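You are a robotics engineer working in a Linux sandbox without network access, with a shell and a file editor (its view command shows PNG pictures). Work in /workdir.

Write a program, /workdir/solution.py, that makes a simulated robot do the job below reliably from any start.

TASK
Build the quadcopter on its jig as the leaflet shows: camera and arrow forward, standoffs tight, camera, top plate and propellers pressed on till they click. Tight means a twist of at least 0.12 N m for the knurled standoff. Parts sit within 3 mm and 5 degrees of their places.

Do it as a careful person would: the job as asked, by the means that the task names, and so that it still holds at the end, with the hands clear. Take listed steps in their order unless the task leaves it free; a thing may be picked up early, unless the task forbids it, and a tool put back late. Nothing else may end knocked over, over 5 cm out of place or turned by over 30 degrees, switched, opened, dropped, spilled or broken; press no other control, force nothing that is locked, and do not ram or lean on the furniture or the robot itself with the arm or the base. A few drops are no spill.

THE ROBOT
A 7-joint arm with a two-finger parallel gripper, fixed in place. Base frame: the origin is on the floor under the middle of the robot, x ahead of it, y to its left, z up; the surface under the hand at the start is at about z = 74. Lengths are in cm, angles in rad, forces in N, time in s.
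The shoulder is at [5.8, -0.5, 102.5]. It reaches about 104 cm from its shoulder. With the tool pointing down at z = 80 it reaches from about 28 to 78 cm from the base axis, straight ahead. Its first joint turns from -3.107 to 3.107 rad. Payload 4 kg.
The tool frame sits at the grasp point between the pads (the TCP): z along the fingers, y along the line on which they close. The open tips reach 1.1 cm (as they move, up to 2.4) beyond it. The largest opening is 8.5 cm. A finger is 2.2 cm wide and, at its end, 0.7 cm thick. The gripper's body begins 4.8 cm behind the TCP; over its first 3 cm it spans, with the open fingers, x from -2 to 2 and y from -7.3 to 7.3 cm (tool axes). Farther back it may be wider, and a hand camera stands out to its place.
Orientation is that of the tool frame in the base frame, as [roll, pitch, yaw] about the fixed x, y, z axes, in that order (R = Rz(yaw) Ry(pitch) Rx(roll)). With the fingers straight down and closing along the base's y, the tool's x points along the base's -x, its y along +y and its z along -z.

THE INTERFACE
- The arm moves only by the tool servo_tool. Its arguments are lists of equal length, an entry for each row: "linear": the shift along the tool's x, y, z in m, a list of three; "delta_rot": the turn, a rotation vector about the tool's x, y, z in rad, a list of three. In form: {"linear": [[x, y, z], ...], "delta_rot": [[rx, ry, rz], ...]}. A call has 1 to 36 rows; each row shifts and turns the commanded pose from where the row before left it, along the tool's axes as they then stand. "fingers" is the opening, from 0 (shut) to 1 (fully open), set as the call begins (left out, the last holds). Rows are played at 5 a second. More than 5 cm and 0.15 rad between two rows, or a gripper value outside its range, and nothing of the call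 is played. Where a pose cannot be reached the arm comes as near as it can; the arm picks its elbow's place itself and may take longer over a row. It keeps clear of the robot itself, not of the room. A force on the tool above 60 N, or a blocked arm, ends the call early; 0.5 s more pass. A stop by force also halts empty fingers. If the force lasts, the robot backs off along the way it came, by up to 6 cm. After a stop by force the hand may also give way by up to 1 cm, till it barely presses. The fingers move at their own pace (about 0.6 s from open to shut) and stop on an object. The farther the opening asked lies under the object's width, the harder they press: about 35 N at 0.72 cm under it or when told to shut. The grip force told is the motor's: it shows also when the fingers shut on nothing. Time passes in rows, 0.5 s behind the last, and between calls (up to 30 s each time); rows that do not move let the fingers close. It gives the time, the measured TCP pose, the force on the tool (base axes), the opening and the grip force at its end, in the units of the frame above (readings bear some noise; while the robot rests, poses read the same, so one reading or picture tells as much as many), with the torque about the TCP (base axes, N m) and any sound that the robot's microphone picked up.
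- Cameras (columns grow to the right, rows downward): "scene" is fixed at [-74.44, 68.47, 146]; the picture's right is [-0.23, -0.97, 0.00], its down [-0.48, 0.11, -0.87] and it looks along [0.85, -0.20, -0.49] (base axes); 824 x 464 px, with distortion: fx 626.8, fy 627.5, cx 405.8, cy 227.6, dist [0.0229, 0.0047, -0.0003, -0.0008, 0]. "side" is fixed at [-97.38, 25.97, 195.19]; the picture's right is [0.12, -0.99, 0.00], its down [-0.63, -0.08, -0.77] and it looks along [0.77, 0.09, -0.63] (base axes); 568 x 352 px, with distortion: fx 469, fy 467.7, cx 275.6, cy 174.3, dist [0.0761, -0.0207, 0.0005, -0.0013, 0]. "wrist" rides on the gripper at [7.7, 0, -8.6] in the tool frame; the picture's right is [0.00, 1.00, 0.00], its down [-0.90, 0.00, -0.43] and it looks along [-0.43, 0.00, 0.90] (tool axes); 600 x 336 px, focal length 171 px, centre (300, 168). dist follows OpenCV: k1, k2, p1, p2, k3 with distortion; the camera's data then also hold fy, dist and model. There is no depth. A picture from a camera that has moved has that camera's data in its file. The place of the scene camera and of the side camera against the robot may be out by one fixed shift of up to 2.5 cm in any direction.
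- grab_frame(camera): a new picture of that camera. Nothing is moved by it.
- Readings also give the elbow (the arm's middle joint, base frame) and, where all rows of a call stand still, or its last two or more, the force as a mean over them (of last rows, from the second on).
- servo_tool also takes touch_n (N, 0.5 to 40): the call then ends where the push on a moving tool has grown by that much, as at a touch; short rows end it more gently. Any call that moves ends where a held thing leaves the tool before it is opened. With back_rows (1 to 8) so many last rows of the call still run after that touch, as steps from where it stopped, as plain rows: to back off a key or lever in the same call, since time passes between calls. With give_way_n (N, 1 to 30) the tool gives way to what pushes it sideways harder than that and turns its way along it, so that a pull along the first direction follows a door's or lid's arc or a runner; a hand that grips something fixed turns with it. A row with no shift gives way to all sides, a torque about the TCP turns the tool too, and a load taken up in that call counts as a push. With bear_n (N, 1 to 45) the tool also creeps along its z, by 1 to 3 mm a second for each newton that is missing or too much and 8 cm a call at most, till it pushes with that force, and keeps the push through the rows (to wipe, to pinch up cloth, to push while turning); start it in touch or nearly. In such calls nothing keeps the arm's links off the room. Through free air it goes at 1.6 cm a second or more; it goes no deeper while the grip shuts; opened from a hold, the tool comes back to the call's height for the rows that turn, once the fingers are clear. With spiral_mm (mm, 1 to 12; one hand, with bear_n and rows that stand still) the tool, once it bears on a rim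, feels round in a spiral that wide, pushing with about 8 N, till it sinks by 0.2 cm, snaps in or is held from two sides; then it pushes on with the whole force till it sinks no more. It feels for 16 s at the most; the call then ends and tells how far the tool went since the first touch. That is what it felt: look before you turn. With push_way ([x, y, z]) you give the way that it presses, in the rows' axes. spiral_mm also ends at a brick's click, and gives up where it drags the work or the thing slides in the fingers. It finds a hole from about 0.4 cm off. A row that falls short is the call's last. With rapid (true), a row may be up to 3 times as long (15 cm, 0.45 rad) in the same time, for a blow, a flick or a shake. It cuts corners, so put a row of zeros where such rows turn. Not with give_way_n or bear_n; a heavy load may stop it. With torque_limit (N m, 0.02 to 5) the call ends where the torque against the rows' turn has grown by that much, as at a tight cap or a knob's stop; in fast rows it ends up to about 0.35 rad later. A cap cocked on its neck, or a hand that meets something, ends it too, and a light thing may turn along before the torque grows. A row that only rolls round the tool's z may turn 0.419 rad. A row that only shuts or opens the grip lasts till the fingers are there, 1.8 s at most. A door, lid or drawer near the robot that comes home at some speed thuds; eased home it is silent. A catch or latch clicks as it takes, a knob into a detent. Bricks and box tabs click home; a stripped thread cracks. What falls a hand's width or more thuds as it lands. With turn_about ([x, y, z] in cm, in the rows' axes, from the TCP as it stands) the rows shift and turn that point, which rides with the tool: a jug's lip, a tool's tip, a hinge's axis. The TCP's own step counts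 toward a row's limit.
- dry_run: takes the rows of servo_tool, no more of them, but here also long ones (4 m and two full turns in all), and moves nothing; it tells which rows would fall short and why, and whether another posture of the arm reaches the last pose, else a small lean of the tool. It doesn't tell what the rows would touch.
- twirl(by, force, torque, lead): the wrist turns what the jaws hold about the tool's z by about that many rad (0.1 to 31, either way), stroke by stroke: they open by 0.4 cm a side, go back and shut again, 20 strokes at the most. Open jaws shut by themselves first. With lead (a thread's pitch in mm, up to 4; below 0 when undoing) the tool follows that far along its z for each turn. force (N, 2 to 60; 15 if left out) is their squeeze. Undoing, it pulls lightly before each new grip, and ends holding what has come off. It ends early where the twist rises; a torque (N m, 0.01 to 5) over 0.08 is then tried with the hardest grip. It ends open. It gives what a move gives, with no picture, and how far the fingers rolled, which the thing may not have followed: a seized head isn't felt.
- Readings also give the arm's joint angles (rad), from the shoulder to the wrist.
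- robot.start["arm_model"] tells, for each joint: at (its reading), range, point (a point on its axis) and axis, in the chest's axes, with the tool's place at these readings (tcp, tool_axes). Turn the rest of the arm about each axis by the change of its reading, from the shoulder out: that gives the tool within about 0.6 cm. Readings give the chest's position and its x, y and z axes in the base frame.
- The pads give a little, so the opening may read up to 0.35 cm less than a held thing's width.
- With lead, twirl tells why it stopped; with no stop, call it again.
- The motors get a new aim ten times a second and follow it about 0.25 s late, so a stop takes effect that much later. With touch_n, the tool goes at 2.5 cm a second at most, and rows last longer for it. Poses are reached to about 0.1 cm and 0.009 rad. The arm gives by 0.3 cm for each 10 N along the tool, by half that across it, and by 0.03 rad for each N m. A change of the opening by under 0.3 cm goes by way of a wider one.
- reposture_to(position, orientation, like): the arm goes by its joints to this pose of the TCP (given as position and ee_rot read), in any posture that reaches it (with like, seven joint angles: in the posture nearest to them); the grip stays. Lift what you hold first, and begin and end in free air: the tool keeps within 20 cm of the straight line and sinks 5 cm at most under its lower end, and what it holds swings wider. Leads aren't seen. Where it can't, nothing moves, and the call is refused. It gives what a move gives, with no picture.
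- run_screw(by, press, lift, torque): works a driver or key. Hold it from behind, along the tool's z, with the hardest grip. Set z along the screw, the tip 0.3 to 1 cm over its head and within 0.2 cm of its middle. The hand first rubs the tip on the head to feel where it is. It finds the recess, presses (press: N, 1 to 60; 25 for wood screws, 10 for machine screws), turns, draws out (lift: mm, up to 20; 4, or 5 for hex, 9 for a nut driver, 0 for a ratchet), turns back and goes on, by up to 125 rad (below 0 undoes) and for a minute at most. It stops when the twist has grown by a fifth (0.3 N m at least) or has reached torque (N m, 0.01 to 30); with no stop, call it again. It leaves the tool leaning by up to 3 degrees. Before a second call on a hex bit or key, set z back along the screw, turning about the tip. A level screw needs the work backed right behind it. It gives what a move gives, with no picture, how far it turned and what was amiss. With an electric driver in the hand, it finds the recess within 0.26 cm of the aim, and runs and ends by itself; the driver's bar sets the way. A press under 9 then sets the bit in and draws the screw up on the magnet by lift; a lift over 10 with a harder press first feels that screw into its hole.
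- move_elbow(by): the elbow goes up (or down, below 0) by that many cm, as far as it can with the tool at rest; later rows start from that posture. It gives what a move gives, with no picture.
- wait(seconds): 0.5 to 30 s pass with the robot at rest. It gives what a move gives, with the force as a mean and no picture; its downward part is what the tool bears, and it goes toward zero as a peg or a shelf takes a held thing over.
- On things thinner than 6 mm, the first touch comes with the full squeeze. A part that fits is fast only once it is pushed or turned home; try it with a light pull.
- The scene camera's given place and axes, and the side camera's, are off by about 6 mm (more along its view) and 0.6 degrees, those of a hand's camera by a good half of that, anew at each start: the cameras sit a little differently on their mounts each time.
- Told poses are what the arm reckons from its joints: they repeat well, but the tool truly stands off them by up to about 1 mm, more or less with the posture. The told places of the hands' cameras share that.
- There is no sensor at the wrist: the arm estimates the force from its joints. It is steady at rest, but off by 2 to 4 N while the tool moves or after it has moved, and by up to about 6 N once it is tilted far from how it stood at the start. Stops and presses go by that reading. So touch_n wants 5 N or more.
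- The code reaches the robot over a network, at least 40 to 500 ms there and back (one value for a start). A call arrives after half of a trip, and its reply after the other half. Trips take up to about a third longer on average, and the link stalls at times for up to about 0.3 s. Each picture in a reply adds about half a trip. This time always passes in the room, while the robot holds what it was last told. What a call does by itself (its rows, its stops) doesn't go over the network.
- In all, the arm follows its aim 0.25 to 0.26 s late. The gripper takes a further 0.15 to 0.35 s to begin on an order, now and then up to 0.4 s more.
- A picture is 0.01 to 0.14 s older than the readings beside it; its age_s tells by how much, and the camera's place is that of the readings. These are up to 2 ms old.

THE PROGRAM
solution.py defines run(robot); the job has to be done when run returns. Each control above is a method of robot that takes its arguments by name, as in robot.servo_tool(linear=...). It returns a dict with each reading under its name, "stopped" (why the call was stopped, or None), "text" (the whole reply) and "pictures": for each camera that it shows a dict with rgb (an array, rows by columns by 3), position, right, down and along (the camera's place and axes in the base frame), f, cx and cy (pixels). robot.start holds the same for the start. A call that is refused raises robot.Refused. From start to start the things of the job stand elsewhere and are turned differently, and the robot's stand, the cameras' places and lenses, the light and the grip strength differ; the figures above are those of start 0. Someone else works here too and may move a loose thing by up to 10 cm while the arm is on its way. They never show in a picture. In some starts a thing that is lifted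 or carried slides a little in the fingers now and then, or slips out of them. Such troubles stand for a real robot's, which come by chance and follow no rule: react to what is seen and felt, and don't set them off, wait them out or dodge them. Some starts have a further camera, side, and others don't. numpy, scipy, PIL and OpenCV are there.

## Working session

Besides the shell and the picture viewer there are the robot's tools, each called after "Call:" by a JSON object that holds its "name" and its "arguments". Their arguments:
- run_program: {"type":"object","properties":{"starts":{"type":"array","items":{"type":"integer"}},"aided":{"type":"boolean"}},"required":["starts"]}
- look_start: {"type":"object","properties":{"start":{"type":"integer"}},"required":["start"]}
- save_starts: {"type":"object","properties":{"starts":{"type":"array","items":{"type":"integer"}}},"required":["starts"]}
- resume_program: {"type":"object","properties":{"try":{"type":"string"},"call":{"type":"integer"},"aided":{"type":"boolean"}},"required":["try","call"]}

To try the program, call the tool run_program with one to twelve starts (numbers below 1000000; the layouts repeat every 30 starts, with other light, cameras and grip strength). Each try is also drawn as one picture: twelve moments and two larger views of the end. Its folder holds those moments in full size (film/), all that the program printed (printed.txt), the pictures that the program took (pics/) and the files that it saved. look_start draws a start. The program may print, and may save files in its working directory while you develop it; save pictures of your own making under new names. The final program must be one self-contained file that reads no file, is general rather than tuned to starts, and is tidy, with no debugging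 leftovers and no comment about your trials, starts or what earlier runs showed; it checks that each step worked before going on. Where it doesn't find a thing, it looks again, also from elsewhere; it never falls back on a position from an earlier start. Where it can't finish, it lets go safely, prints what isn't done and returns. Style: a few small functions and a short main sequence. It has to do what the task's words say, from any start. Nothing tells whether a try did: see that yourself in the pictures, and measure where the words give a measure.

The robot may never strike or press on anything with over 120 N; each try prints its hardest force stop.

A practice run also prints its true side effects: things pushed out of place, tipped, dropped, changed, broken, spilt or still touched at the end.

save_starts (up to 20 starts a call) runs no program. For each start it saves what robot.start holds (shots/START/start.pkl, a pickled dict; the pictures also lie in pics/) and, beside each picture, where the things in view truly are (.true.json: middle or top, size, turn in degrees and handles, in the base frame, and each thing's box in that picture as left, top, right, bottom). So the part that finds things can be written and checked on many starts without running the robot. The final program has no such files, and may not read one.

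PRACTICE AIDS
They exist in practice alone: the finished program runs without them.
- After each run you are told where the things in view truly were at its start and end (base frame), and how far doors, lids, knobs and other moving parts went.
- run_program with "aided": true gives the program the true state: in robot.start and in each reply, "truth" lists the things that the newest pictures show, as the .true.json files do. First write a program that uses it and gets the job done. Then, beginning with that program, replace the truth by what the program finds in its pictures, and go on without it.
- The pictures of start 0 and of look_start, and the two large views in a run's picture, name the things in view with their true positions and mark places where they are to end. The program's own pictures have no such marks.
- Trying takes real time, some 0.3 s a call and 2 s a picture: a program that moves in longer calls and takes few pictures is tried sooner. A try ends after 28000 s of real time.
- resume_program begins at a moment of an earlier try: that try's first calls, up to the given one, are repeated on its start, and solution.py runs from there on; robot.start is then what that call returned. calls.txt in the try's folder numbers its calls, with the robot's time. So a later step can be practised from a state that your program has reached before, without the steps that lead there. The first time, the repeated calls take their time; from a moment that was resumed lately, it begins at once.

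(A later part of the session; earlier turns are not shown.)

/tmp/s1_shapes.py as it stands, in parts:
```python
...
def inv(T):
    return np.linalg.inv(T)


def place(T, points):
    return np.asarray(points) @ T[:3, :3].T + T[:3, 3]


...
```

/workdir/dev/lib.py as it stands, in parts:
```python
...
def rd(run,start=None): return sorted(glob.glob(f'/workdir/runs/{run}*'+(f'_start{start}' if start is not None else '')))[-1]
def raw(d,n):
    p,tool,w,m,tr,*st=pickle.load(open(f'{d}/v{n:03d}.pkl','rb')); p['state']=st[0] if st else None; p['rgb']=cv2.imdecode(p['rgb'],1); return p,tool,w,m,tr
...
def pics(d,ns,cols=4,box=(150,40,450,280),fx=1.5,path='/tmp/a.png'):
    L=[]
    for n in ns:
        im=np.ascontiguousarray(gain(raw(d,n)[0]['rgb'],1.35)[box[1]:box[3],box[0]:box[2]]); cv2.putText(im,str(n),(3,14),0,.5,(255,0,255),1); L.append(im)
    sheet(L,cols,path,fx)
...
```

```bash
cd /workdir/dev && cat s4_hand.py; cat lib.py | head -120; cat tcase.py x_res.py callno.py
```

```text
# ---------------------------------------------------------------- the arm

SHOULDER = np.array([6, 0, 102.5])
UPPER_ARM, FOREARM, WRIST = 42.1, 31.4, 30.95
NEAREST, FARTHEST = 25.5, 72.5
LEFTMOST = 1.8  # The robot's mast stands beyond this bearing.
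DOWN = pose(turn=np.pi * X)


def bearing(T):
    """The direction in which the arm stretches out for this pose of the tool."""
    wrist = place(T, -WRIST * Z) - SHOULDER
    return np.arctan2(wrist[1], wrist[0])


def lean_and_heading(T):
    lean = swing(Z, -T[:3, 2])
    ahead = pose(turn=-lean) @ T[:, 0]
    return lean, np.arctan2(ahead[1], ahead[0])


def tool_pose(at, heading, lean=(0, 0, 0)):
    return pose(at, lean) @ yawed(heading) @ DOWN


def between(A, B, step=4.5, turn=0.14):
    """Poses from A to B. The hand turns the way that keeps the last joint off its stop."""
    (lean_a, heading_a), (lean_b, heading_b) = lean_and_heading(A), lean_and_heading(B)
    heading_a, heading_b = (bearing(T) + wrap(h - bearing(T)) for T, h in ((A, heading_a), (B, heading_b)))
    if abs(wrap(heading_b - heading_a)) < 0.1 and norm((B - A)[:3, 3]) < 10:
        heading_b = heading_a + wrap(heading_b - heading_a)
    angle = abs(heading_b - heading_a) + norm(lean_b - lean_a)
    count = int(max(norm((B - A)[:3, 3]) / step, angle / turn)) + 1
    return [tool_pose((A + t * (B - A))[:3, 3], heading_a + t * (heading_b - heading_a), lean_a + t * (lean_b - lean_a))
            for t in np.arange(1, count + 1) / count]


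class Hand:
    """The robot. `tool` is the measured pose of the TCP, `aim` the commanded one."""

    def __init__(self, robot):
        self.robot, self.clicks = robot, 0
        self.model, self.chest = robot.start["arm_model"], pose(robot.start["chest position"])
        self.read(robot.start)
        self.aim, self.mount = self.tool, Mount(inv(self.tool) @ told_pose(robot.start["pictures"]["wrist"]))

    def read(self, reply):
        self.tool = pose(reply["position"], Rotation.from_euler("xyz", reply["ee_rot"]).as_rotvec())
        self.width, self.force = reply["gripper_width"], np.array(reply["contact_force"])
        self.joints, self.text, self.stopped = np.array(reply["joint angles"]), reply["text"], reply["stopped"]
        self.clicks += bool(re.search("heard:.*(snap|click)", self.text))
        self.time = reply['time_s']; _TRUTH[:] = reply.get('truth') or _TRUTH; heard(self)  #dev

    def rows(self, poses):
        steps = [inv(A) @ B for A, B in zip([self.aim, *poses], poses)]
        return dict(linear=[(S[:3, 3] / 100).tolist() for S in steps], delta_rot=[turn_of(S).tolist() for S in steps])

    def play(self, poses, **options):
        """Move through the poses. Tells whether all of them were played."""
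        for first in range(0, len(poses), 36):
            chunk = poses[first:first + 36]
            self.read(self.robot.servo_tool(**self.rows(chunk), **options))
            if self.stopped or "out of reach" in self.text:
                self.aim = self.tool
                return False
            self.aim = chunk[-1]
        return True

    def go(self, *goals, step=4.5, **options):
        poses = [T for A, B in zip([self.aim, *goals], goals) for T in between(A, B, step, 0.145)]
        done = self.play(poses, **options)
        if "touch_n" not in options and norm((self.tool - self.aim)[:3, 3]) > 0.2:
            self.aim = self.tool
        return done

    def open(self, width, rows=1, rise=0):
        self.play([shifted(self.aim, rise * Z)] * rows, fingers=float(np.clip(width / 8.5, 0, 1)))

    def look(self, bench=None):
        """Take a picture. It is taken in free air, where the tool is at its aim."""
        reply = self.robot.grab_frame(camera="wrist")
        keep(reply, self)  #dev
        if self.twisted: note(' joints', self.joints.round(2))  #dev
        view = View(reply["pictures"]["wrist"], self.tool, self.width, self.mount, bench)
        self.aim = self.tool = view.tool
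        return view

    @property
    def twisted(self):
        return abs(self.joints[2]) > 0.7 or abs(self.joints[4]) > 1.3 or abs(self.joints[6]) > 3

    def kinematics(self, joints):
        """The pose of the tool at these joint angles."""
        model, T = self.model, self.chest
        for angle, at, point, axis in zip(joints, model["at"], model["point"], model["axis"]):
            T = T @ about(np.array(point), [(angle - at) * np.array(axis)])[0]
        return T @ pose(model["tcp"], Rotation.from_matrix(np.transpose(model["tool_axes"])).as_rotvec())

    def reposture(self, joints):
        """Go to these joint angles. Tells whether there was a way."""
        goal = self.kinematics(joints)
        angles = Rotation.from_matrix(goal[:3, :3]).as_euler("xyz")
        try:
            self.read(self.robot.reposture_to(position=goal[:3, 3].tolist(), orientation=angles.tolist(), like=joints.tolist()))
        except self.robot.Refused:
            note('refused', self.joints.round(2), joints.round(2))  #dev
            return False
        self.aim = self.tool
        return True

    def unfold(self, azimuth):
        """Bring the elbow up and the arm into one plane. Where the whole way is refused, a part of it is gone first."""
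        home = np.array([np.clip(azimuth, -1.2, 1.2), 0.25, 0, 1.55, 0, 1.34, 0])
        for _ in range(4):
            moved = any(self.reposture(self.joints + share * (home - self.joints)) for share in np.linspace(1, 0.1, 10))
            if not moved or abs(self.joints - home).max() < 0.6:
                break
import sys,glob,os,pickle,json,time; sys.path.insert(0,'/workdir/dev')
from u import sheet,gain,truth,P
for f in ['s1_shapes.py','s0_dev.py']+sorted(os.path.basename(f) for f in glob.glob('/workdir/dev/s[2-9]_*.py')): exec(compile(open('/workdir/dev/'+f).read(),f,'exec'))
_LOG[0]='/dev/stdout'
np.set_printoptions(precision=2,suppress=True,linewidth=200)
def rd(run,start=None): return sorted(glob.glob(f'/workdir/runs/{run}*'+(f'_start{start}' if start is not None else '')))[-1]
def raw(d,n):
    p,tool,w,m,tr,*st=pickle.load(open(f'{d}/v{n:03d}.pkl','rb')); p['state']=st[0] if st else None; p['rgb']=cv2.imdecode(p['rgb'],1); return p,tool,w,m,tr
def lv(d,n,mount=None,bench=None):
    p,tool,w,m,tr=raw(d,n)
    if mount is None:
        mount=Mount(inv(tool)@told_pose(p))
        if isinstance(m,dict): vars(mount).update(m)
        else: mount.error=m
    st=p['state']; v=View(p,tool,w,mount,bench or (st and (BENCH,st['jig']))); v.truth=tr; v.n=n; v.state=st; return v
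def things(L): return [Thing(next(k for k in KINDS if k.name==n),T,t) for n,T,t in L]
def bench_of(st):
    b=Bench(st['jig'],st['leaflet']); b.loose=things(st['loose']); b.built=things(st['built']); return b
def pics(d,ns,cols=4,box=(150,40,450,280),fx=1.5,path='/tmp/a.png'):
    L=[]
    for n in ns:
        im=np.ascontiguousarray(gain(raw(d,n)[0]['rgb'],1.35)[box[1]:box[3],box[0]:box[2]]); cv2.putText(im,str(n),(3,14),0,.5,(255,0,255),1); L.append(im)
    sheet(L,cols,path,fx)
NAMES={'antenna top plate':TOP,'blue motor arm':ARMS[0],'red motor arm':ARMS[1],'blue propeller':PROPELLERS[0],'red propeller':PROPELLERS[1],'blue speed controller board':CONTROLLER,'clamp plate':CLAMP,'green flight controller board':FLIGHT,'knurled standoff':STANDOFF,'orange nose camera':CAMERA,'studded bottom plate':BOTTOM}
KINDS=list(NAMES.values())
def draw(v,bs,fx=2,g=1.25,col=(0,255,0)):
    im=cv2.resize(gain(v.rgb,g),None,fx=fx,fy=fx,interpolation=cv2.INTER_CUBIC)
    for sh,T in bs:
        idx=outline(sh,T,v,[])[0]
        for p in v.pixels(place(T,sh.edge[idx])): im[int((p[1]+.5)*fx),int((p[0]+.5)*fx)]=col
    return im
def mosaic(V,J,things,c=.2,extra=()):
    x,y=np.meshgrid(np.arange(-32,28,c),np.arange(-62,62,c),indexing='ij'); G=place(J,np.dstack([x,y,0*x+.7]))
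    acc=np.zeros(x.shape+(3,)); W=np.zeros(x.shape)
    for v in V:
        w=v.lookup(v.open,G)/(norm(G-v.eye)/(v.eye[2]-74))**24; acc+=v.colours(v.pixels(G))*w[...,None]; W+=w
    im=np.uint8(np.clip(acc/(W[...,None]+1e-30)*170,0,255)); px=lambda p:np.int32(((place(inv(J),p)[...,:2]+[32,62])/c)[...,::-1])
    for sh,T in [(t.shape,t.T) for t in things]+list(extra):
        for cs,_ in sh.pieces: cv2.polylines(im,[cv2.convexHull(px(place(T,cs)))],True,(0,255,0),1)
    for t in things: cv2.putText(im,'%s%.0f'%(t.kind.name.split()[-1][:1]+t.kind.name[:2],t.trust*100),tuple(map(int,px(t.middle)+[8,-8])),0,.4,(255,0,255),1)
    return im
PAL=np.array([[255,0,0],[0,80,255],[0,200,0],[255,128,0],[0,0,0],[255,230,0]],float)
def classes(v):
    L=LIKE[:6][:,v.codes]; im=np.einsum('phw,pc->hwc',L,PAL)+(1-L.sum(0).clip(0,1))[...,None]*190; im[v.codes==0]=(255,180,255); return np.uint8(im.clip(0,255))
def zoom(v,c,r,im=None,size=230):
    p=v.pixels(np.array(c,float)); h=r*v.focal/((c-v.eye)@v.camera[:3,2]); k=size/2/h
    im=np.uint8(np.clip(v.rgb/v.white*170,0,255)) if im is None else im; f=im.shape[0]/v.rgb.shape[0]
    return cv2.warpAffine(im,np.array([[k/f,0,size/2-k*p[0]+(k/f-k)*.5],[0,k/f,size/2-k*p[1]+(k/f-k)*.5]]),(size,size),flags=cv2.INTER_LINEAR)
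def overlay(v,bs,c,r,size=300,others=(),reach=2):
    """zoomed crop with model edges: green = found, magenta = not"""
    im=np.ascontiguousarray(zoom(v,c,r,size=size)); p=v.pixels(np.array(c,float)); k=size/2/(r*v.focal/((c-v.eye)@v.camera[:3,2]))
    for sh,T in bs:
        e=Edges(sh,T,v,others,reach)
        if not len(e.points): continue
        h=ramp(e.quality,.05,.3)*ramp(abs(e.misfit(T)),1.3,.5)
        for q,hh in zip((v.pixels(place(T,e.points))-p)*k+size/2,h): cv2.circle(im,(int(q[0]),int(q[1])),1,(0,255,0) if hh>.5 else (255,0,255),-1)
    return im
def label(im,t): cv2.putText(im,str(t),(3,13),0,.42,(255,255,0),1); return im
from ev import *
import lib
class H: pass
def ex(s,n,kn,run='021'):
    d=rd(run,s); k=KN[kn]; V=[lv(d,m) for m in range(n-2,n+1)]; b=bench_of(V[0].state)
    c=[t for t in b.loose if t.kind is k]; t=min(c,key=lambda t:norm(t.middle-V[-1].tool[:3,3])); w=Worker(H(),b); w.views_of=lambda *a:V; w.look_round=lambda p:0
    lib._TRUTH[:]=V[-1].truth; print('---',s,n,kn); t0=time.time(); f=w.examine(t); print('  t %.1f'%(time.time()-t0))
    if f is None: return
    t0=time.time(); first=b.first_to_move(f); p=b.plan(f); print('  first',first and first.kind.name,'t %.1f'%(time.time()-t0))
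    if p.grip:
        g=p.grip; T,rest,c=setting_down(k,inv(g.pose),g.width,.06)
        print('  grip',g.pose[:3,3].round(1),g.width,'lean %.0f cost %.2f'%(np.degrees(g.lean),p.cost),'tool lean %.0f'%np.degrees(tilt_of(f.T@g.pose@DOWN)),'release tilt %.0f rest %.0f toollean %.0f low %.2f'%(np.degrees(tilt_of(T)),np.degrees(tilt_of(rest)),np.degrees(tilt_of(T@g.pose@DOWN)),lowest(T@g.pose,hull_of(g.width).corners)))
        pts=np.vstack([hull_of(g.width).corners,hull_of(g.width).cloud,place(inv(g.pose),k.shape.cloud)]); b.loose.remove(f); t0=time.time()
        print('  way out',[(x@b.jig[:3,:3]).round(1) for x in b.way_out(place(f.T@g.pose,pts))],'t %.1f'%(time.time()-t0)); b.loose.append(f)
    else:
        t0=time.time(); st=b.stroke(f,[polar(1,a) for a in AROUND],0); print('  stroke',st and (fp(inv(b.jig)@st[0]),((st[1]-st[0])[:3,3]@b.jig[:3,:3]).round(1)),'t %.1f'%(time.time()-t0))
    if k in PROPELLERS and tilt_of(f.T)>2:
        a=unit(np.cross(f.T[:3,0],Z)); st=b.stroke(f,[w for w in (a,-a) if w@f.T[:3,2]<.2],.65); print('  topple',st and (fp(inv(b.jig)@st[0]),((st[1]-st[0])[:3,3]@b.jig[:3,:3]).round(1)))
if __name__=='__main__':
  for a in [(20,158,'speed controller'),(27,169,'flight controller'),(22,84,'blue arm'),(23,89,'blue arm'),(29,104,'red arm'),(3,82,'blue arm'),(25,186,'standoff'),(28,253,'standoff'),(28,227,'standoff'),(1,169,'standoff'),(20,309,'red propeller'),(5,199,'red propeller'),(18,319,'top plate')]: ex(*a)
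def resumed(robot, path):
    p, tool, w, m, tr, st = _pk.load(open(path, 'rb'))
    KS = {k.name: k for k, _ in STEPS}
    th = lambda L: [Thing(KS[n], T, t) for n, T, t in L]
    hand = Hand.__new__(Hand); hand.robot, hand.clicks = robot, 0
    hand.read(robot.start); hand.aim = hand.tool
    s0 = _pk.load(open('/workdir/shots/0/start.pkl', 'rb')); hand.model, hand.chest = s0['arm_model'], pose(s0['chest position'])
    hand.mount = Mount(np.eye(4)); vars(hand.mount).update(m)
    b = Bench(st['jig'], st['leaflet']); b.loose, b.built = th(st['loose']), th(st['built'])
    wk = Worker(hand, b); wk.load = (th(st['load']) or [None])[0]; wk.grip_width = st['width']
    _N[0] = int(path[-7:-4]) - 1
    return wk
def tr(name):
    return [(u['centre'], u['yaw'], u.get('tilt')) for u in _TRUTH if name in u['name']]
import sys,glob
d=sorted(glob.glob(f'/workdir/runs/{sys.argv[1]}*_start{sys.argv[2]}'))[-1]
g=[l.split() for l in open(d+'/calls.txt') if 'grab_frame' in l]
for n in sys.argv[3:]: print(d.split('/')[-1],'picture',n,'is call',g[int(n)-1][:2])
```

```bash
cd /workdir/runs/024_start35 && grep -n "==\|!!\|STOP" log.txt | cut -c1-200 | head -80
```

```text
6:[22] == bottom plate t 61 cpu 27
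24:[35] == blue arm t 164 cpu 34
34:[42] == red arm t 203 cpu 38
44:[49] == blue arm t 243 cpu 41
54:[56] == red arm t 286 cpu 44
61:[61]   STOP [-0.  1. -1.] stopped in row 9: the held thing left the tool t 314.7
62:[61] !! the part slipped out stopped in row 9: the held thing left the tool
73:[71] == clamp plate t 370 cpu 58
83:[78] == standoff t 407 cpu 61
96:[85] == standoff t 625 cpu 62
109:[92] == standoff t 846 cpu 64
116:[97]   STOP [ 2.  0. -1.] stopped in row 11: the held thing left the tool t 872.0
117:[97] !! the part slipped out stopped in row 11: the held thing left the tool
120:[103] !! no way to take the part 
123:[109] !! no way to take the part 
137:[119] == standoff t 1186 cpu 142
142:[131] !! no way to take the part 
145:[137] !! no way to take the part 
165:[200] !! no way to take the part 
171:[215] !! no way to take the part 
190:[278] !! no way to take the part 
212:[342] !! the part has moved 
218:[357] !! no way to take the part 
243:[420] !! no way to take the part 
266:[483] !! the arm does not get there 
286:[547] !! the part has moved 
292:[562] !! no way to take the part 
314:[625] !! no way to take the part 
332:[688] !! no way to take the part 
348:[739] !! no way to take the part 
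361:[754] !! no way to take the part 
379:[817] !! no way to take the part 
397:[880] !! no way to take the part 
423:[943] !! the arm does not get there 
441:[1006] !! no way to take the part 
462:[1069] !! no way to take the part 
```

```bash
cd /workdir/runs/024_start35 && sed -n 109,195p log.txt | cut -c1-260; cat /workdir/dev/ev.py
```

```text
[92] == standoff t 846 cpu 64
[95]  fit standoff (20.7 -35.2 0.03 y175 t0) sup 0.86 
[95]  plan direct at -0.0 -0.0 4.3 w 1.6 lean 0 cost 0.06
[96]  hover col 0.64 sup 0.82 n 61
[96]  fit standoff (20.7 -35.2 0.04 y171 t0) sup 0.87 
[96]  shut 1.48 of 1.60 [1. 1. 0.]
[97]  held [-0.1 0.3 0.0 -0.1 -0.8 0.0] sup 0.89 w 1.48 
[97]   STOP [ 2.  0. -1.] stopped in row 11: the held thing left the tool t 872.0
[97] !! the part slipped out stopped in row 11: the held thing left the tool
[100] look round [-3. -3.  1.] [('red pr', 0.47), ('camera', 0.49), ('stando', 0.27)]
[103]  fit standoff (7.0 -9.1 3.86 y-57 t180) sup 0.89 
[103] !! no way to take the part 
[106] look round [ 13. -10.   1.] [('red pr', 0.74), ('red pr', 0.52), ('camera', 0.63), ('stando', 0.49)]
[109]  fit standoff (7.0 -9.1 3.87 y-96 t180) sup 0.85 
[109] !! no way to take the part 
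[112] look round [ 11. -12.   1.] [('red pr', 0.68), ('red pr', 0.44), ('camera', 0.56), ('stando', 0.45)]
[115]  fit standoff (11.0 -44.8 0.03 y-65 t0) sup 0.92 
[115]  plan direct at 0.0 0.0 4.3 w 1.6 lean 0 cost 0.09
[116]  hover col 0.55 sup 0.75 n 60
[116]  fit standoff (11.0 -44.8 0.03 y-49 t0) sup 0.89 
[116]  shut 1.48 of 1.60 [-0.  1. -1.]
[117]  held [0.1 1.1 0.3 -0.5 -1.1 0.1] sup 0.86 w 1.48 
[118]  held [-0.2 0.2 -0.0 -0.1 -0.8 0.1] sup 0.78 w 1.48 
[118]  down [0.6 0.2 5.9 0.2 -0.3 -0.0] [-1.  1.  1.] stopped in row 18: TOUCH
[118]  twirl [1.3 -0.2 4.6 2. fingers rolled: 17.104 / strokes: 6
[118]  twirl [2.0 0.1 2.4 1.7 fingers rolled: 15.708 / strokes: 6
[118]  twirl [0.9 -0.1 2.3 -0 fingers rolled: 5.411 / strokes: 4 / stopped: the twist at the wrist rose to the torque asked for
[119]  end [0.7 0.9 0.3 2.3 0.5 0.2] sup 0.74 rival 0.57 col 0.65 
[119] == standoff t 1186 cpu 142
[122] look round [ 11. -12.   1.] [('red pr', 0.47), ('camera', 0.57), ('red pr', 0.35), ('stando', 0.25)]
[125] look round [ 11. -12.   1.] [('red pr', 0.5), ('camera', 0.57), ('red pr', 0.35), ('stando', 0.35)]
[128] look round [-10.  29.   3.] [('flight', 0.53), ('speed ', 0.53), ('stando', 0.13)]
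[131]  fit standoff (-32.3 48.1 2.73 y-150 t124) sup 0.57 
[131] !! no way to take the part 
[134] look round [-21.  42.   1.] [('stando', 0.44)]
[137]  fit standoff (-34.1 51.1 0.51 y21 t62) sup 0.55 
[137] !! no way to take the part 
[140] look round [-22.  40.   1.] [('stando', 0.27)]
[143] look round [-22.  40.   1.] [('stando', 0.33)]
[146] look round [-22.  40.   1.] [('stando', 0.31)]
[149] look round [-10.  29.   3.] [('flight', 0.51), ('speed ', 0.67)]
[152] look round [ 5. 33.  2.] [('speed ', 0.6), ('flight', 0.44), ('top pl', 0.7)]
[167] leaflet (-21.6 -6.5 0.00 y10 t0) missing [] weak [('flight controller', np.float64(0.22))]
[170] look round [10. 25.  1.] [('speed ', 0.7), ('flight', 0.44), ('blue p', 0.2), ('top pl', 0.7)]
[173] look round [-12.  25.   1.] []
[176] look round [10. 50.  1.] [('top pl', 0.68)]
[179]  joints [ 0.42  1.07  0.71  0.82 -0.79  0.74 -0.05]
[179] look round [-12.  50.   1.] [('stando', 0.29)]
[179]  straight [ 0.06  0.25  0.    1.56 -0.    1.33  0.01]
[182] look round [10. -0.  1.] [('blue p', 0.62), ('camera', 0.46), ('red pr', 0.29), ('stando', 0.3)]
[185] look round [-12.  -0.   1.] []
[188] look round [ 10. -25.   1.] [('red pr', 0.63), ('red pr', 0.46), ('blue p', 0.42), ('stando', 0.43)]
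[191] look round [-12. -25.   1.] []
[194] look round [ 10. -50.   1.] [('blue p', 0.56)]
[197] look round [-12. -50.   1.] []
[200]  fit standoff (6.9 -9.2 3.86 y-100 t180) sup 0.73 
[200] !! no way to take the part 
[203] look round [  4. -14.   1.] [('camera', 0.49), ('red pr', 0.36), ('stando', 0.42)]
[206] look round [  4. -14.   1.] [('camera', 0.5), ('red pr', 0.34), ('stando', 0.34)]
[209] look round [  4. -14.   1.] [('camera', 0.54), ('red pr', 0.34), ('stando', 0.43)]
[212] look round [-10.  29.   3.] [('speed ', 0.61), ('flight', 0.51), ('stando', 0.25)]
[215]  fit standoff (-33.9 47.9 1.25 y156 t80) sup 0.59 
[215] !! no way to take the part 
[218] look round [-21.  41.   1.] [('stando', 0.2)]
[221] look round [-21.  41.   1.] [('stando', 0.34)]
[224] look round [-21.  41.   1.] [('stando', 0.44)]
[227] look round [-10.  29.   3.] [('speed ', 0.66), ('flight', 0.46)]
[230] look round [ 5. 33.  2.] [('speed ', 0.6), ('flight', 0.43), ('top pl', 0.73)]
[231]  joints [ 1.39  0.69 -0.72  1.36  0.47  1.26  1.21]
[245] leaflet (-21.6 -6.5 0.00 y10 t0) missing [] weak [('flight controller', np.float64(0.25))]
[248] look round [10. 25.  1.] [('speed ', 0.64), ('flight', 0.46), ('blue p', 0.17), ('top pl', 0.71)]
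[251] look round [-12.  25.   1.] []
[254] look round [10. 50.  1.] [('top pl', 0.74)]
[257] look round [-12.  50.   1.] [('stando', 0.21)]
[260] look round [10. -0.  1.] [('blue p', 0.62), ('camera', 0.45), ('red pr', 0.38), ('stando', 0.39)]
[263] look round [-12.  -0.   1.] []
[266] look round [ 10. -25.   1.] [('red pr', 0.66), ('blue p', 0.36), ('red pr', 0.29), ('stando', 0.36)]
[269] look round [-12. -25.   1.] []
[272] look round [ 10. -50.   1.] [('blue p', 0.58)]
[275] look round [-12. -50.   1.] []
[278]  fit standoff (6.9 -9.2 3.86 y151 t180) sup 0.72 
[278] !! no way to take the part 
[281] look round [  3. -14.   1.] [('camera', 0.54), ('red pr', 0.36), ('stando', 0.35)]
[284] look round [  3. -14.   1.] [('camera', 0.51), ('red pr', 0.37), ('stando', 0.4)]
[287] look round [  3. -14.   1.] [('camera', 0.52), ('red pr', 0.36), ('stando', 0.35)]
[290] look round [-10.  29.   3.] [('speed ', 0.68), ('flight', 0.45)]
[293] look round [ 5. 33.  2.] [('speed ', 0.59), ('flight', 0.44), ('top pl', 0.71)]
from lib import *
import re
KN={k.name:k for k in KINDS}
def events(run,what):
    """(dir,start,n,kind,line)"""
    out=[]
    for f in sorted(glob.glob(f'/workdir/runs/{run}*/log.txt')):
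        d=os.path.dirname(f); s=int(d.split('start')[1]); k=None
        for l in open(f):
            m=re.search(r' fit (.*?) \(',l)
            if m: k=KN[m.group(1)]
            m=re.match(r'\[(\d+)\] +'+what+' ',l)
            if m: out.append((d,s,int(m.group(1)),k,l.strip()))
    return out
def true_of(tr,kind,T):
    c=[u for u in tr or [] if NAMES.get(u['name']) is kind]; m=place(T,kind.shape.middle)
    u=min(c,key=lambda u:norm(np.array(u['centre'])-m),default=None)
    return u if u and norm(np.array(u['centre'])-m)<3.5 else None
def err(u,kind,T):
    """centre error cm, tilt error deg, yaw error deg"""
    d=np.array(u['centre'])-place(T,kind.shape.middle); y=np.degrees(np.arctan2(T[1,0],T[0,0]))-u['yaw']; per=360/len(kind.turns)
    return d,np.degrees(tilt_of(T))-u.get('tilt',0),(y+per/2)%per-per/2
```

```bash
cd /workdir/dev && grep -n "STANDOFF\b" s2_parts.py | head; sed -n '/^def standoff/,/^$/p' s2_parts.py; cat > t.py <<'E'
from lib import *
d=rd('024',35)
pics(d,[101,102,103,107,108,109,198,199,200],cols=3,box=(150,40,450,280),fx=1.6)
st=raw(d,103)[0]['state']; print(st['jig'])
print(place(inv(st['jig']),np.array([39.4,38.2,76.2])))
E
python3 t.py; ls /workdir/runs/024_start35 | grep -v "^v"; cat s2_parts.py
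```

```text
217:STANDOFF = Kind("standoff", standoff_pieces(), GOLD,
234:         *((STANDOFF, pose(polar(4.5, angle, 3.48))) for angle in DIAGONALS),
def standoff_pieces():
    return [disc(.59, (0, 1.82), GOLD), disc(.8, (1.82, 3.18), GOLD), disc(.28, (-.03, 3.21), MIXED, sides=8)]

[[-0.71  0.71 -0.   50.79]
 [-0.71 -0.71 -0.   36.61]
 [-0.   -0.    1.   73.99]
 [ 0.    0.    0.    1.  ]]
[ 6.93 -9.18  2.21]
bench022.pkl
bench1036.pkl
bench167.pkl
bench245.pkl
bench308.pkl
bench387.pkl
bench450.pkl
bench513.pkl
bench592.pkl
bench655.pkl
bench718.pkl
bench784.pkl
bench847.pkl
bench910.pkl
bench973.pkl
calls.txt
film
film.png
log.txt
pics
printed.txt
solution.py


# ---------------------------------------------------------------- the kit
# A part's frame lies in the middle of its underside, x forward. An arm's lies in the middle of the airframe.

def arrow(tail, neck, point, shaft, head, z, paint):
    tip = np.array([[x, y, h] for x, y in ((neck, head), (neck, -head), (point, 0)) for h in z])
    return [box((tail, neck), (-shaft, shaft), z, paint), (tip, paint)]


def plate(radius, lobes, thick):
    return [disc(radius, (0, thick), DARK, sides=36), *around(DIAGONALS, lobe(4.5, lobes, (0, thick), DARK))]


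def pins(angles, reach, radius, z):
    return around(angles, disc(radius, z, MIXED, (reach, 0), sides=6))


def jig_pieces():
    return [disc(3.39, (.6, 2.5), BEIGE, sides=48), *around(DIAGONALS, disc(1.09, (.6, 2.78), BEIGE, (14, 0))),
            *arrow(6.3, 7.8, 9.27, .37, 1.05, (.6, .63), DARK)]


def rack_pieces():
    """The racks that are screwed to the bench round the jig."""
    tray = [box((-13, 12), (-32.4, -20.6), (0, .4), BEIGE),
            *(box((-12, 11), (y - .5, y + .5), (.4, 1.5), BEIGE) for y in (-31.7, -21.7))]
    strip = [box((-8, 10.9), (-40.7, -38.4), (0, .4), BEIGE),
             *(disc(.2, (.4, 1.5), BEIGE, (x, -39.5), sides=6) for x in (-5.75, -.95, 3.85, 8.65))]
    pucks = [box((-8.45, -4.55), (19.7, 38.7), (0, .4), BEIGE), *(disc(1.9, (.4, 1.8), BEIGE, (-6.5, y)) for y in (23, 35.4))]
    blocks = [box((7.6, 9.5), (15.7, 28.7), (0, .4), BEIGE),
              *(box((7.5, 9.6), (y - 1.05, y + 1.05), (.4, 1.2), BEIGE) for y in (18.55, 25.95))]
    rail = [box((17.75, 20.05), (-26.1, 26.1), (0, .4), BEIGE),
            *(disc(r, (.4, h), BEIGE, (18.9, y), sides=8) for y in (-24, -8, 8, 24) for r, h in ((.55, 1.1), (.2, 1.8)))]
    return [box((-11.5, 11.5), (-11.5, 11.5), (0, .6), GREY), *tray, *strip, *pucks, *blocks, *rail]


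def sheet_pieces(height):
    return moved(pose(turn=-np.pi / 6 * Y), box((-.1, 0), (-21, 21), (0, height), PAPER))


def leaflet_pieces():
    """The lower part of the leaflet, which leans back, and the bare bench round its foot."""
    sides = [box((-4, 0), y, (-.1, 0), GREY) for y in ((21, 25), (-25, -21))]
    return [*sheet_pieces(8), box((0, 4), (-25, 25), (-.1, 0), GREY), *sides]


def leaflet_room():
    return [(np.array([[x, y, z] for x, z in ((.8, 0), (-14.8, 28), (-18, 28), (-18, 0)) for y in (-22, 22)]), PAPER)]


def clutter_pieces():
    """The room that the goggles and the tape measure take up, at the back of the bench."""
    return [box((-44, -27), (-59, -40), (0, 7), GREY), box((-47, -31), (45, 61), (0, 8), GREY)]


def bottom_pieces():
    return plate(2.9, 1.3, .27) + pins(DIAGONALS, 4.5, .2, (.27, 4.9))


def top_pieces():
    return [*plate(2.61, 1.11, .2), disc(2, (.2, 1.48), WHITE, sides=36)]


def standoff_pieces():
    return [disc(.59, (0, 1.82), GOLD), disc(.8, (1.82, 3.18), GOLD), disc(.28, (-.03, 3.21), MIXED, sides=8)]


def cradle_pieces():
    walls = around([0, np.pi], box((-1, 1), (1, 1.3), (.2, 1.1), GOLD), box((1, 1.3), (-1, 1), (.2, .6), GOLD))
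    return moved(pose(5.6 * X), *walls)


def clamp_pieces():
    nose = box((0, 6.97), (-1.42, 1.42), (0, .2), DARK)
    return [*plate(2.92, 1.31, .2), nose, *cradle_pieces(), *pins(DIAGONALS, 2.157, .14, (.2, 2.2))]


def arm_pieces(paint):
    motor = [disc(1.6, (0, .4), DARK), disc(1.25, (.4, .9), DARK), disc(1.41, (.9, 2.05), paint),
             disc(1.41, (2.05, 2.4), paint, top=1.05), disc(1, (2.4, 2.43), MIXED, sides=12),
             disc(.25, (2.4, 3.2), MIXED, sides=6)]
    return [box((1.37, 13), (-.9, .9), (0, .5), DARK), box((6.5, 12.5), (-.91, .91), (.02, .73), paint),
            *moved(pose(14 * X), *motor)]


def camera_pieces():
    body = [box((-.96, .96), (-.89, .89), (0, 2.04), ORANGE)]
    return body + moved(pose(1.28 * Z, np.pi / 2 * Y), disc(.61, (.96, 2.08), DARK))


def board_pieces(paint, sleeves, rails):
    return [box((-1.85, 1.85), (-1.85, 1.85), (.15, .34), paint),
            *around(QUARTERS, disc(.355, (0, .75), sleeves, (1.52, 1.52), sides=12)),
            *around([0, np.pi], box((-1.05, 1.05), (1.35, 1.85), (.13, .77), rails))]


def controller_pieces():
    capacitor = moved(pose((-2.27, 0, .41), np.pi / 2 * X), disc(.4, (-.78, .78), GOLD, sides=12))
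    return [*board_pieces(BLUE, BLUE, BLUE), *capacitor]


def flight_pieces():
    return [*board_pieces(GREEN, GOLD, WHITE), box((-1.1, 1.1), (-.78, .78), (.34, .77), GREEN),
            *arrow(-1.02, 0, 1.02, .28, .74, (.77, .8), WHITE)]


def propeller_pieces(paint):
    hand = 1 if paint == RED else -1
    ribs = [np.array([[x, side * half, .48 + side * hand * rise + skin] for side in (-1, 1) for skin in (-.04, .04)])
            for x, half, rise in ((.85, .39, .16), (2.7, .79, .25), (4.5, .66, .15), (5.7, .46, .08), (6.35, .13, .02))]
    blade = [(np.vstack(pair), paint) for pair in zip(ribs, ribs[1:])]
    hub = [disc(.9, (0, 1.27), paint), disc(.9, (1.27, 1.75), paint, top=.49), disc(.28, (-.025, 0), DARK, sides=16)]
    return hub + around([0, np.pi], *blade)


def reach_of_tips(width):
    """How far the fingertips stand beyond the TCP at this opening."""
    return np.sqrt(5.75 ** 2 - (width / 2 - 0.56) ** 2) - 3.38


@lru_cache(200)
def hand_shape(width, cameras=True):
    y, z = width / 2, reach_of_tips(width)

    def slab(half, *section):
        return np.array([[x, *corner] for x in (-half, half) for corner in section]), DARK

    finger = [slab(1.1, (y, z), (y + .7, z), (y + .7, z - 3.8), (y, z - 3.8)),
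              slab(.75, (y + .7, z - .7), (y + 1.3, z - 1.3), (y + 1.6, z - 3.8), (y + .7, z - 3.8)),
              slab(1.4, (y + .1, z - 3.8), (y + 1.6, z - 3.8), (y + 3.2, z - 5.4), (6.6, -9.5), (.5, -9.5), (.5, -8))]
    body = [box((-3.1, 3.1), (-2, 2), (-9, -6.9), DARK), disc(4.4, (-31, -9), DARK, sides=12)]
    housings = [box((3, 10), (-1.8, 1.8), (-13, -7.6), DARK), box((3, 8), (-4.8, 4.8), (-18, -14), DARK)]
    return Shape(around([0, np.pi], *finger) + body + housings * cameras, 2.0)


class Kind:
    """A kind of part.
    entry: its height over the seat when it first meets the airframe; stop: where it may come to rest unforced.
    on_studs: it slides down the bottom plate's studs. clicks: it is pressed on. spins: it sits on one round post.
    turns: the turns about z that leave it as it is.
    rests: the ways it can lie. steady: the tilt from which it rights itself. guises: poses that look much like it."""

    def __init__(self, name, pieces, paint, handles, entry, stop=0.3, clicks=False, spins=False, turns=(0,), rests=(),
                 steady=0, guises=(), pitch=0.2):
        self.name, self.shape, self.paint, self.handles = name, Shape(pieces, pitch), paint, handles
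        self.entry, self.stop, self.clicks, self.spins = entry, stop, clicks, spins
        self.steady, self.guises, self.on_studs = steady, guises, entry > 3
        self.turns = np.array([yawed(turn) for turn in turns])
        self.rests = np.array([np.eye(4), *(pose(turn=turn) for turn in rests)])
        self.area = self.shape.facing[:, 2].clip(0).sum() * pitch ** 2
        self.squarish = len(turns) == 1 and norm(self.shape.middle[:2]) < 2

    def rest_of(self, T):
        """The way of lying that is nearest to a pose."""
        return self.rests[(self.rests[:, 2, :3] @ T[2, :3]).argmax()]


# A handle is a pair of lines for the pads. Its frame lies midway between their lower ends, y across, z along them.
Handle = namedtuple("Handle", "frame width height cost")


def handle(at, across, width, height, cost=0, up=Z):
    frame = pose(at)
    frame[:3, :3] = np.c_[np.cross(across, up), across, up]
    return [Handle(frame, width, height, cost)]


def round_handle(at, *measures):
    return [h for angle in np.arange(12) * np.pi / 12 for h in handle(at, polar(1, angle), *measures)]


def pin_handles(reach, z, *measures):
    return [h for angle in QUARTERS for h in handle(polar(reach, angle, z), polar(1, angle + np.pi / 2), *measures)]


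def flat_handles(x, z, thick, half):
    """Across the thickness of a part that lies on its side."""
    return [h for side in (-1, 1) for h in handle((x, -side * half, z), Z, thick, 2 * half, .5, side * Y)]


def board_handles(back):
    corners = [h for side in (-1, 1) for h in handle(.1 * Z, unit(X + side * Y), 5, .65, 1)]
    sides = handle(.1 * Z, Y, 3.7, .67) + [h for x in (-1.3, 0, 1.3) for h in handle((x, 0, .7), Y, 3.72, .67, 0, -Z)]
    return sides + handle(((1.85 - back) / 2, 0, .05), X, 1.85 + back, .5, .8) + corners


def board(name, pieces, paint, back, entry):
    return Kind(name, pieces, paint, board_handles(back), entry, rests=OVER, steady=1.2, guises=TURNED, pitch=.15)


def arm(colour, paint):
    sleeve = [h for x, cost in ((7.8, 0), (9.2, .05), (10.6, .1)) for h in handle((x, 0, .05), Y, 1.82, .68, cost)]
    root = handle((3, 0, .05), Y, 1.8, .45, .8) + handle((5, 0, .05), Y, 1.8, .45, .8)
    belly = [h for x in (7.8, 10.6) for h in handle((x, 0, .68), Y, 1.82, .68, 0, -Z)]
    handles = sleeve + root + belly + round_handle((14, 0, .85), 2.82, 1.2, .5) + flat_handles(9.5, .37, .73, .6)
    rests = [swing(unit(np.array([x, side * y, z])), Z) for x, y, z in ((.054, .99, -.105), (.14, .565, -.81)) for side in (-1, 1)]
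    return Kind(f"{colour} arm", arm_pieces(paint), paint, handles, 4.6, .25, rests=rests, steady=.55,
                guises=[pose(x * X) for x in (-1.2, -.6, .6, 1.2)])


def propeller(colour, paint):
    hub = round_handle(.1 * Z, 1.8, 1.17) + handle(.8 * Z, X, 1.8, .47, .5) + handle(1.2 * Z, Y, 1.8, 1.2, .5, -Z)
    handles = hub + flat_handles(0, .87, 1.75, .5)
    return Kind(f"{colour} propeller", propeller_pieces(paint), paint, handles, .95, clicks=True, spins=True,
                turns=QUARTERS[::2], rests=SIDEWAYS + [2.28 * X, -2.28 * X] + OVER, steady=.35,
                guises=about(.6 * Z, np.outer(np.arange(1, 8) * np.pi / 4, X)), pitch=.15)


SIDEWAYS, ENDWAYS, OVER = [np.pi / 2 * X, -np.pi / 2 * X], [np.pi / 2 * Y, -np.pi / 2 * Y], [np.pi * X]
TURNED = [yawed(quarter) for quarter in QUARTERS[1:]]
CUBE = [turn for turn in Rotation.create_group("O").as_rotvec() if norm(turn) > 1]
BOTTOM = Kind("bottom plate", bottom_pieces(), DARK, pin_handles(3.18, 2, 6.76, 2.9), .6, turns=QUARTERS)
CLAMP = Kind("clamp plate", clamp_pieces(), DARK,
             pin_handles(1.4, .7, 3.33, 1.5) + handle((5.6, 0, .3), Y, 2.6, .8, .6)
             + handle(.7 * Z, unit(X + Y), 4.6, 1.5, .4) + handle(.7 * Z, unit(X - Y), 4.6, 1.5, .4), 4.1, guises=TURNED)
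STANDOFF = Kind("standoff", standoff_pieces(), GOLD,
                round_handle(1.9 * Z, 1.6, 1.28) + round_handle(3 * Z, 1.6, 1.15, 1, -Z) + flat_handles(0, 1.59, 3.18, .55),
                3.9, .7, spins=True, turns=np.arange(12) * np.pi / 6, rests=[1.46 * X, -1.46 * X] + OVER,
                guises=about(1.59 * Z, OVER), pitch=.12)
CAMERA = Kind("camera", camera_pieces(), ORANGE,
              handle(.7 * Z, Y, 1.78, 1.34) + handle(1.4 * Z, Y, 1.78, 1.4, 0, -Z) + handle((.56, 0, .7), X, 3.04, 1.2, .8),
              .9, clicks=True, rests=SIDEWAYS + ENDWAYS + OVER, steady=.5, guises=about(1.02 * Z, CUBE), pitch=.12)
CONTROLLER = board("speed controller", controller_pieces(), BLUE, 2.67, 2.4)
FLIGHT = board("flight controller", flight_pieces(), GREEN, 1.85, 1.6)
TOP = Kind("top plate", top_pieces(), DARK, round_handle(.35 * Z, 4, 1.13), .75, clicks=True, turns=QUARTERS)
ARMS = arm("blue", BLUE), arm("red", RED)
PROPELLERS = propeller("blue", BLUE), propeller("red", RED)

# The leaflet's steps: each part and its seat on the jig.
STEPS = [(BOTTOM, pose(2.5 * Z)),
         *((ARMS[k % 2], pose(2.78 * Z, angle * Z)) for k, angle in enumerate(DIAGONALS)),
         (CLAMP, pose(3.28 * Z)),
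         *((STANDOFF, pose(polar(4.5, angle, 3.48))) for angle in DIAGONALS),
         (CAMERA, pose((5.6, 0, 3.6))), (CONTROLLER, pose(3.55 * Z)), (FLIGHT, pose(4.35 * Z)), (TOP, pose(6.72 * Z)),
         *((PROPELLERS[k % 2], pose(polar(14, angle, 5.25), angle * Z)) for k, angle in enumerate(DIAGONALS))]
```

View /tmp/a.png

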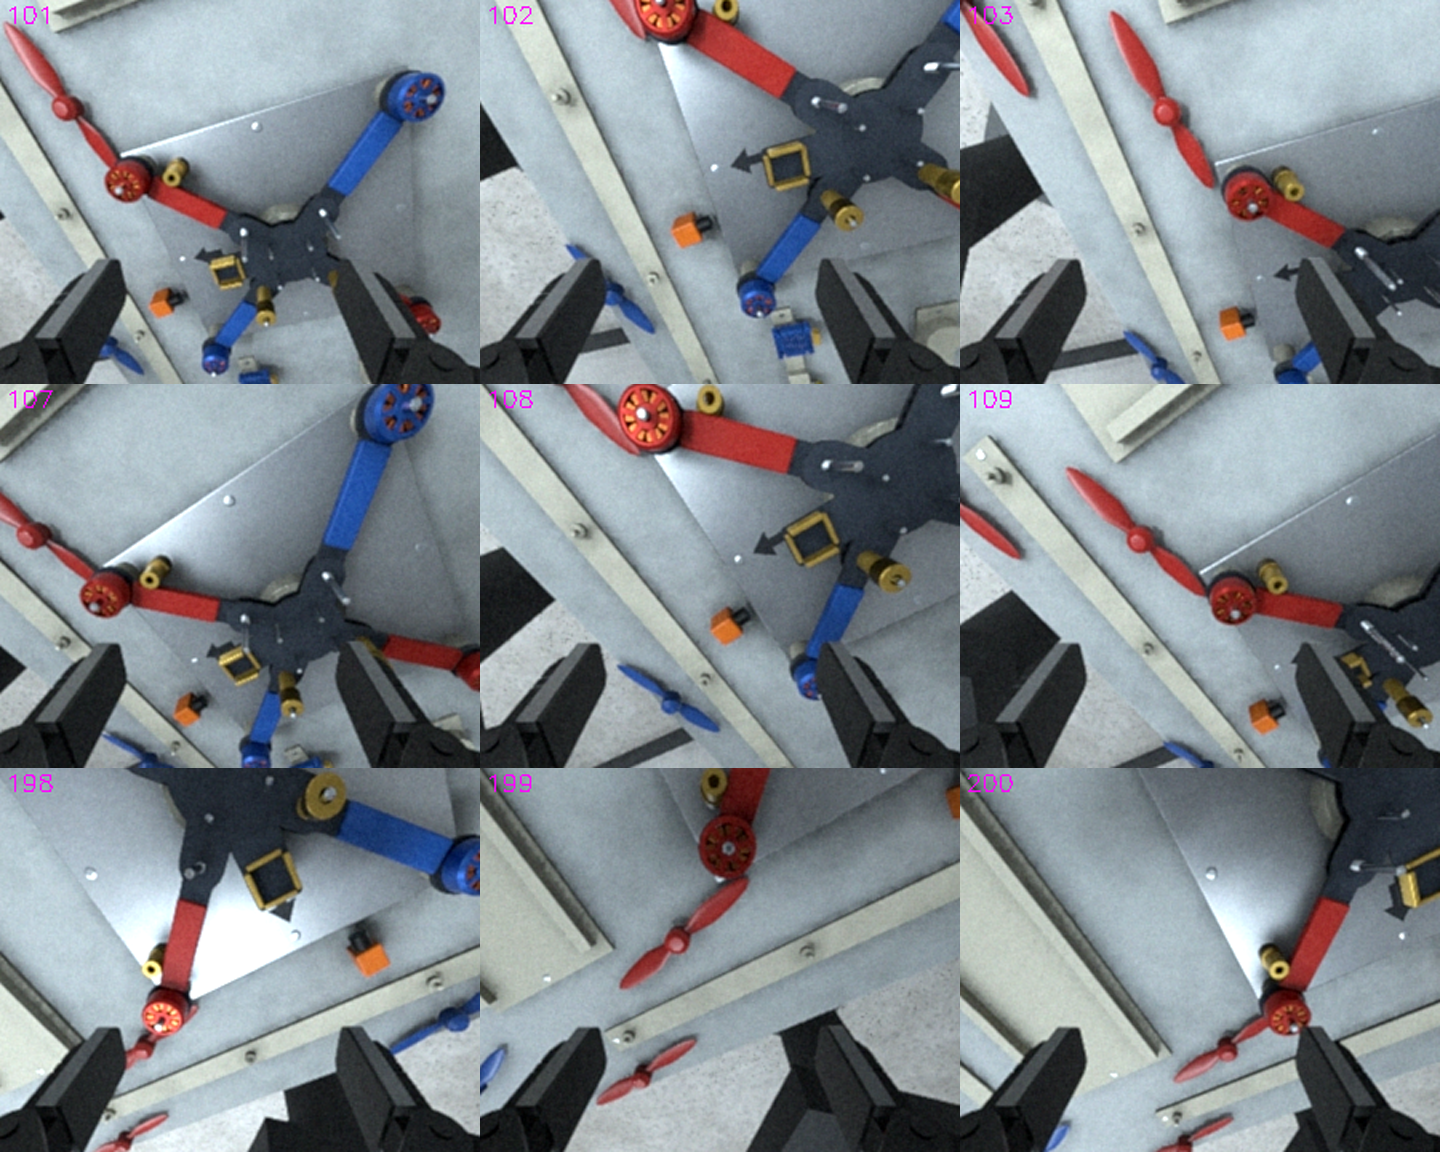

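```bash
cd /workdir/runs/024_start39 && grep -n "== clamp" log.txt; awk '/== clamp/{f=1} f' log.txt | head -50 | cut -c1-230; cd ../024_start37; echo; grep -n -B12 -A10 "sticks on" log.txt | cut -c1-200; grep -n -B4 -A10 "no way" log.txt | cut -c1-200
```

```text
67:[66] == clamp plate t 389 cpu 43
[66] == clamp plate t 389 cpu 43
[69]  fit clamp plate (-13.3 41.5 0.19 y-29 t3) sup 0.84 
[69]  plan direct at 5.7 -0.0 2.8 w 2.6 lean 10 cost 1.74
[70]  hover col 0.94 sup 0.69 n 275
[70]  fit clamp plate (-13.3 41.5 0.18 y-29 t3) sup 0.81 
[70]  shut 2.58 of 2.60 [ 3. -1.  2.]
[71]  held [0.1 -0.1 -0.2 0.1 0.0 0.0] sup 0.95 w 2.58 
[72]  held [-0.0 -0.0 0.1 -0.1 0.1 -0.0] sup 0.94 w 2.58 
[72]  down [0.9 0.6 9.3 0.1 -0.1 -0.0] [ 1. -1.  4.] stopped in row 16: TOUCH
[72] !! the part sticks on its way down 
[75] look round [7. 0. 1.] [('blue p', 0.7), ('red pr', 0.74), ('stando', 0.71)]
[78] look round [7. 0. 1.] [('blue p', 0.7), ('red pr', 0.74), ('stando', 0.7)]
[81] look round [7. 0. 1.] [('blue p', 0.71), ('red pr', 0.76), ('stando', 0.68)]
[84] look round [ 1. 23.  2.] [('blue p', 0.69), ('speed ', 0.58), ('camera', 0.69), ('flight', 0.38), ('top pl', 0.67)]
[87] look round [-12.  41.   1.] [('top pl', 0.74)]
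[102] leaflet (-19.1 -1.9 0.00 y-1 t0) missing [('clamp plate', 1)] weak []
[105] look round [10. 25.  1.] [('speed ', 0.62), ('blue p', 0.64), ('flight', 0.51), ('camera', 0.73), ('top pl', 0.81)]
[108] look round [-12.  25.   1.] [('top pl', 0.72)]
[111] look round [10. 50.  1.] [('camera', 0.59), ('top pl', 0.62)]
[114] look round [-12.  50.   1.] [('top pl', 0.72)]
[117] look round [10.  0.  1.] [('blue p', 0.64), ('stando', 0.66)]
[120] look round [-12.   0.   1.] [('red pr', 0.55)]
[123] look round [ 10. -25.   1.] [('stando', 0.69), ('stando', 0.7)]
[126] look round [-12. -25.   1.] [('red pr', 0.63), ('stando', 0.72)]
[129] look round [ 10. -50.   1.] [('red pr', 0.61), ('stando', 0.62)]
[132] look round [-12. -50.   1.] [('stando', 0.62)]

105-[105]  held [-0.4 0.1 0.5 -0.4 0.6 -0.2] sup 0.86 w 3.36 
106-[105]  down [-0.3 -0.2 0.3 -0.1 -0.1 -0.2] [-0.  0.  3.] stopped in row 19: TOUCH
107-[106]  end [-1.0 -0.8 -1.4 1.4 -2.2 -1.2] sup 0.47 rival 0.31 col 0.86 
108-[106] == standoff t 569 cpu 72
109-[109]  fit standoff (23.6 -10.8 0.03 y39 t0) sup 0.83 
110-[109]  plan direct at -0.0 -0.0 4.3 w 1.6 lean 0 cost 0.00
111-[110]  hover col 0.57 sup 0.82 n 47
112-[110]  fit standoff (23.6 -10.8 0.03 y43 t0) sup 0.87 
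113-[110]  shut 1.51 of 1.60 [1. 1. 1.]
114-[111]  held [1.6 -0.8 1.9 0.7 -2.5 0.0] sup 0.76 w 1.47 
115-[112]  held [-0.0 -0.5 0.4 0.1 -0.2 0.0] sup 0.71 w 1.47 
116-[112]  down [-0.2 0.1 7.5 -0.2 -0.2 0.3] [-0.  1.  2.] stopped in row 16: TOUCH
117:[112] !! the part sticks on its way down 
118-[115] look round [3. 4. 1.] [('speed ', 0.59), ('red pr', 0.49), ('stando', 0.67), ('stando', 0.13)]
119-[118]  fit standoff (3.2 3.2 4.01 y-31 t0) sup 0.81 
120-[118]  plan aside at 0.0 0.0 4.3 w 1.6 lean 0 cost 0.00
121-[119]  hover col 0.87 sup 0.80 n 47
122-[119]  fit standoff (3.2 3.2 4.01 y-27 t0) sup 0.81 
123-[119]  shut 1.47 of 1.60 [-0.  0.  0.]
124-[120]  held [-0.1 -0.0 0.1 0.1 -1.9 0.0] sup 0.73 w 1.47 
125-[121]  held [-0.5 0.2 -0.2 0.1 -1.2 0.0] sup 0.80 w 1.47 
126-[121]  aside (6.0 -16.0 0.03 y-134 t0) [-0.8 0.6 -0.2 0.0 0.1 0.1] [0. 0. 1.]
127-[124]  fit standoff (6.0 -16.0 0.03 y165 t0) sup 0.89 
--
168-[147]  held [-0.1 -0.0 0.3 0.0 0.3 0.0] sup 0.81 w 1.47 
169-[147]  aside (-1.0 -16.0 0.03 y177 t0) [1.0 0.4 -1.9 0.0 -0.1 -0.0] [0. 0. 2.]
170-[147]  straight [ 0.84  0.25 -0.04  1.55  0.01  1.34 -0.01]
171-[150]  fit standoff (-1.1 -15.9 0.03 y99 t0) sup 0.79 
172-[150]  plan direct at -0.0 -0.0 4.3 w 1.6 lean 0 cost 0.00
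173-[151]  hover col 0.61 sup 0.81 n 47
174-[151]  fit standoff (-1.1 -15.9 0.03 y79 t0) sup 0.81 
175-[151]  shut 1.51 of 1.60 [2. 1. 0.]
176-[152]  held [2.0 -0.3 1.1 0.4 0.5 -0.0] sup 0.37 w 1.47 
177-[153]  held [1.2 -0.0 1.0 0.6 -3.7 0.1] sup 0.65 w 1.47 
178-[153]  down [0.9 0.6 43.0 0.1 -0.3 0.2] [0. 0. 1.] stopped in row 4: TOUCH
179-[153]  probe [-1.6 2.2 9.6 -0.2 0.0 0.1]
180:[153] !! the part sticks on its way down 
181-[156] look round [-3. -3.  1.] [('stando', 0.75)]
182-[159]  fit standoff (-3.1 -3.1 4.05 y-61 t0) sup 0.73 
183-[159]  plan direct at 0.0 0.0 4.3 w 1.6 lean 0 cost 0.00
184-[160]  hover col 0.80 sup 0.69 n 55
185-[160]  fit standoff (-3.1 -3.1 4.05 y-60 t0) sup 0.74 
186-[160]  shut 1.47 of 1.60 [-0.  1.  2.]
187-[160]  down [0.4 -0.5 5.7 -0.0 0.0 -0.1] [0. 1. 1.] stopped in row 3: TOUCH
188-[160]  twirl [-0.4 -1.1 4.6 0 fingers rolled: 16.755 / strokes: 6
189-[160]  twirl [0.2 0.4 3.0 0.6 fingers rolled: 15.708 / strokes: 6
190-[160]  twirl [0.7 -0.5 1.9 0. fingers rolled: 5.411 / strokes: 4 / stopped: the twist at the wrist rose to the torque asked for
30-[43]  fit bottom plate (6.1 15.5 1.38 y-124 t14) sup 0.68 
31-[43]  first speed controller
32-[46]  fit speed controller (9.5 18.4 1.42 y-0 t9) sup 0.86 
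33-[46]  first bottom plate
34:[46] !! no way to take the part 
35-[49] look round [15. 18.  1.] [('blue p', 0.52), ('speed ', 0.25), ('camera', 0.46), ('flight', 0.16), ('bottom', 0.58)]
36-[52]  fit bottom plate (6.1 15.5 1.39 y-124 t15) sup 0.66 
37-[52]  first speed controller
38-[55]  fit speed controller (9.5 18.4 1.45 y0 t5) sup 0.86 
39-[55]  first bottom plate
40-[58]  fit bottom plate (6.1 15.4 1.39 y-124 t15) sup 0.64 
41-[58]  plan aside at -3.2 0.0 3.8 w 6.8 lean 10 cost 0.24
42-[59]  hover col 0.92 sup 0.59 n 172
43-[59]  fit bottom plate (6.1 15.5 1.36 y-124 t14) sup 0.65 
44-[59]  shut 6.76 of 6.76 [ 0. -0.  0.]
```

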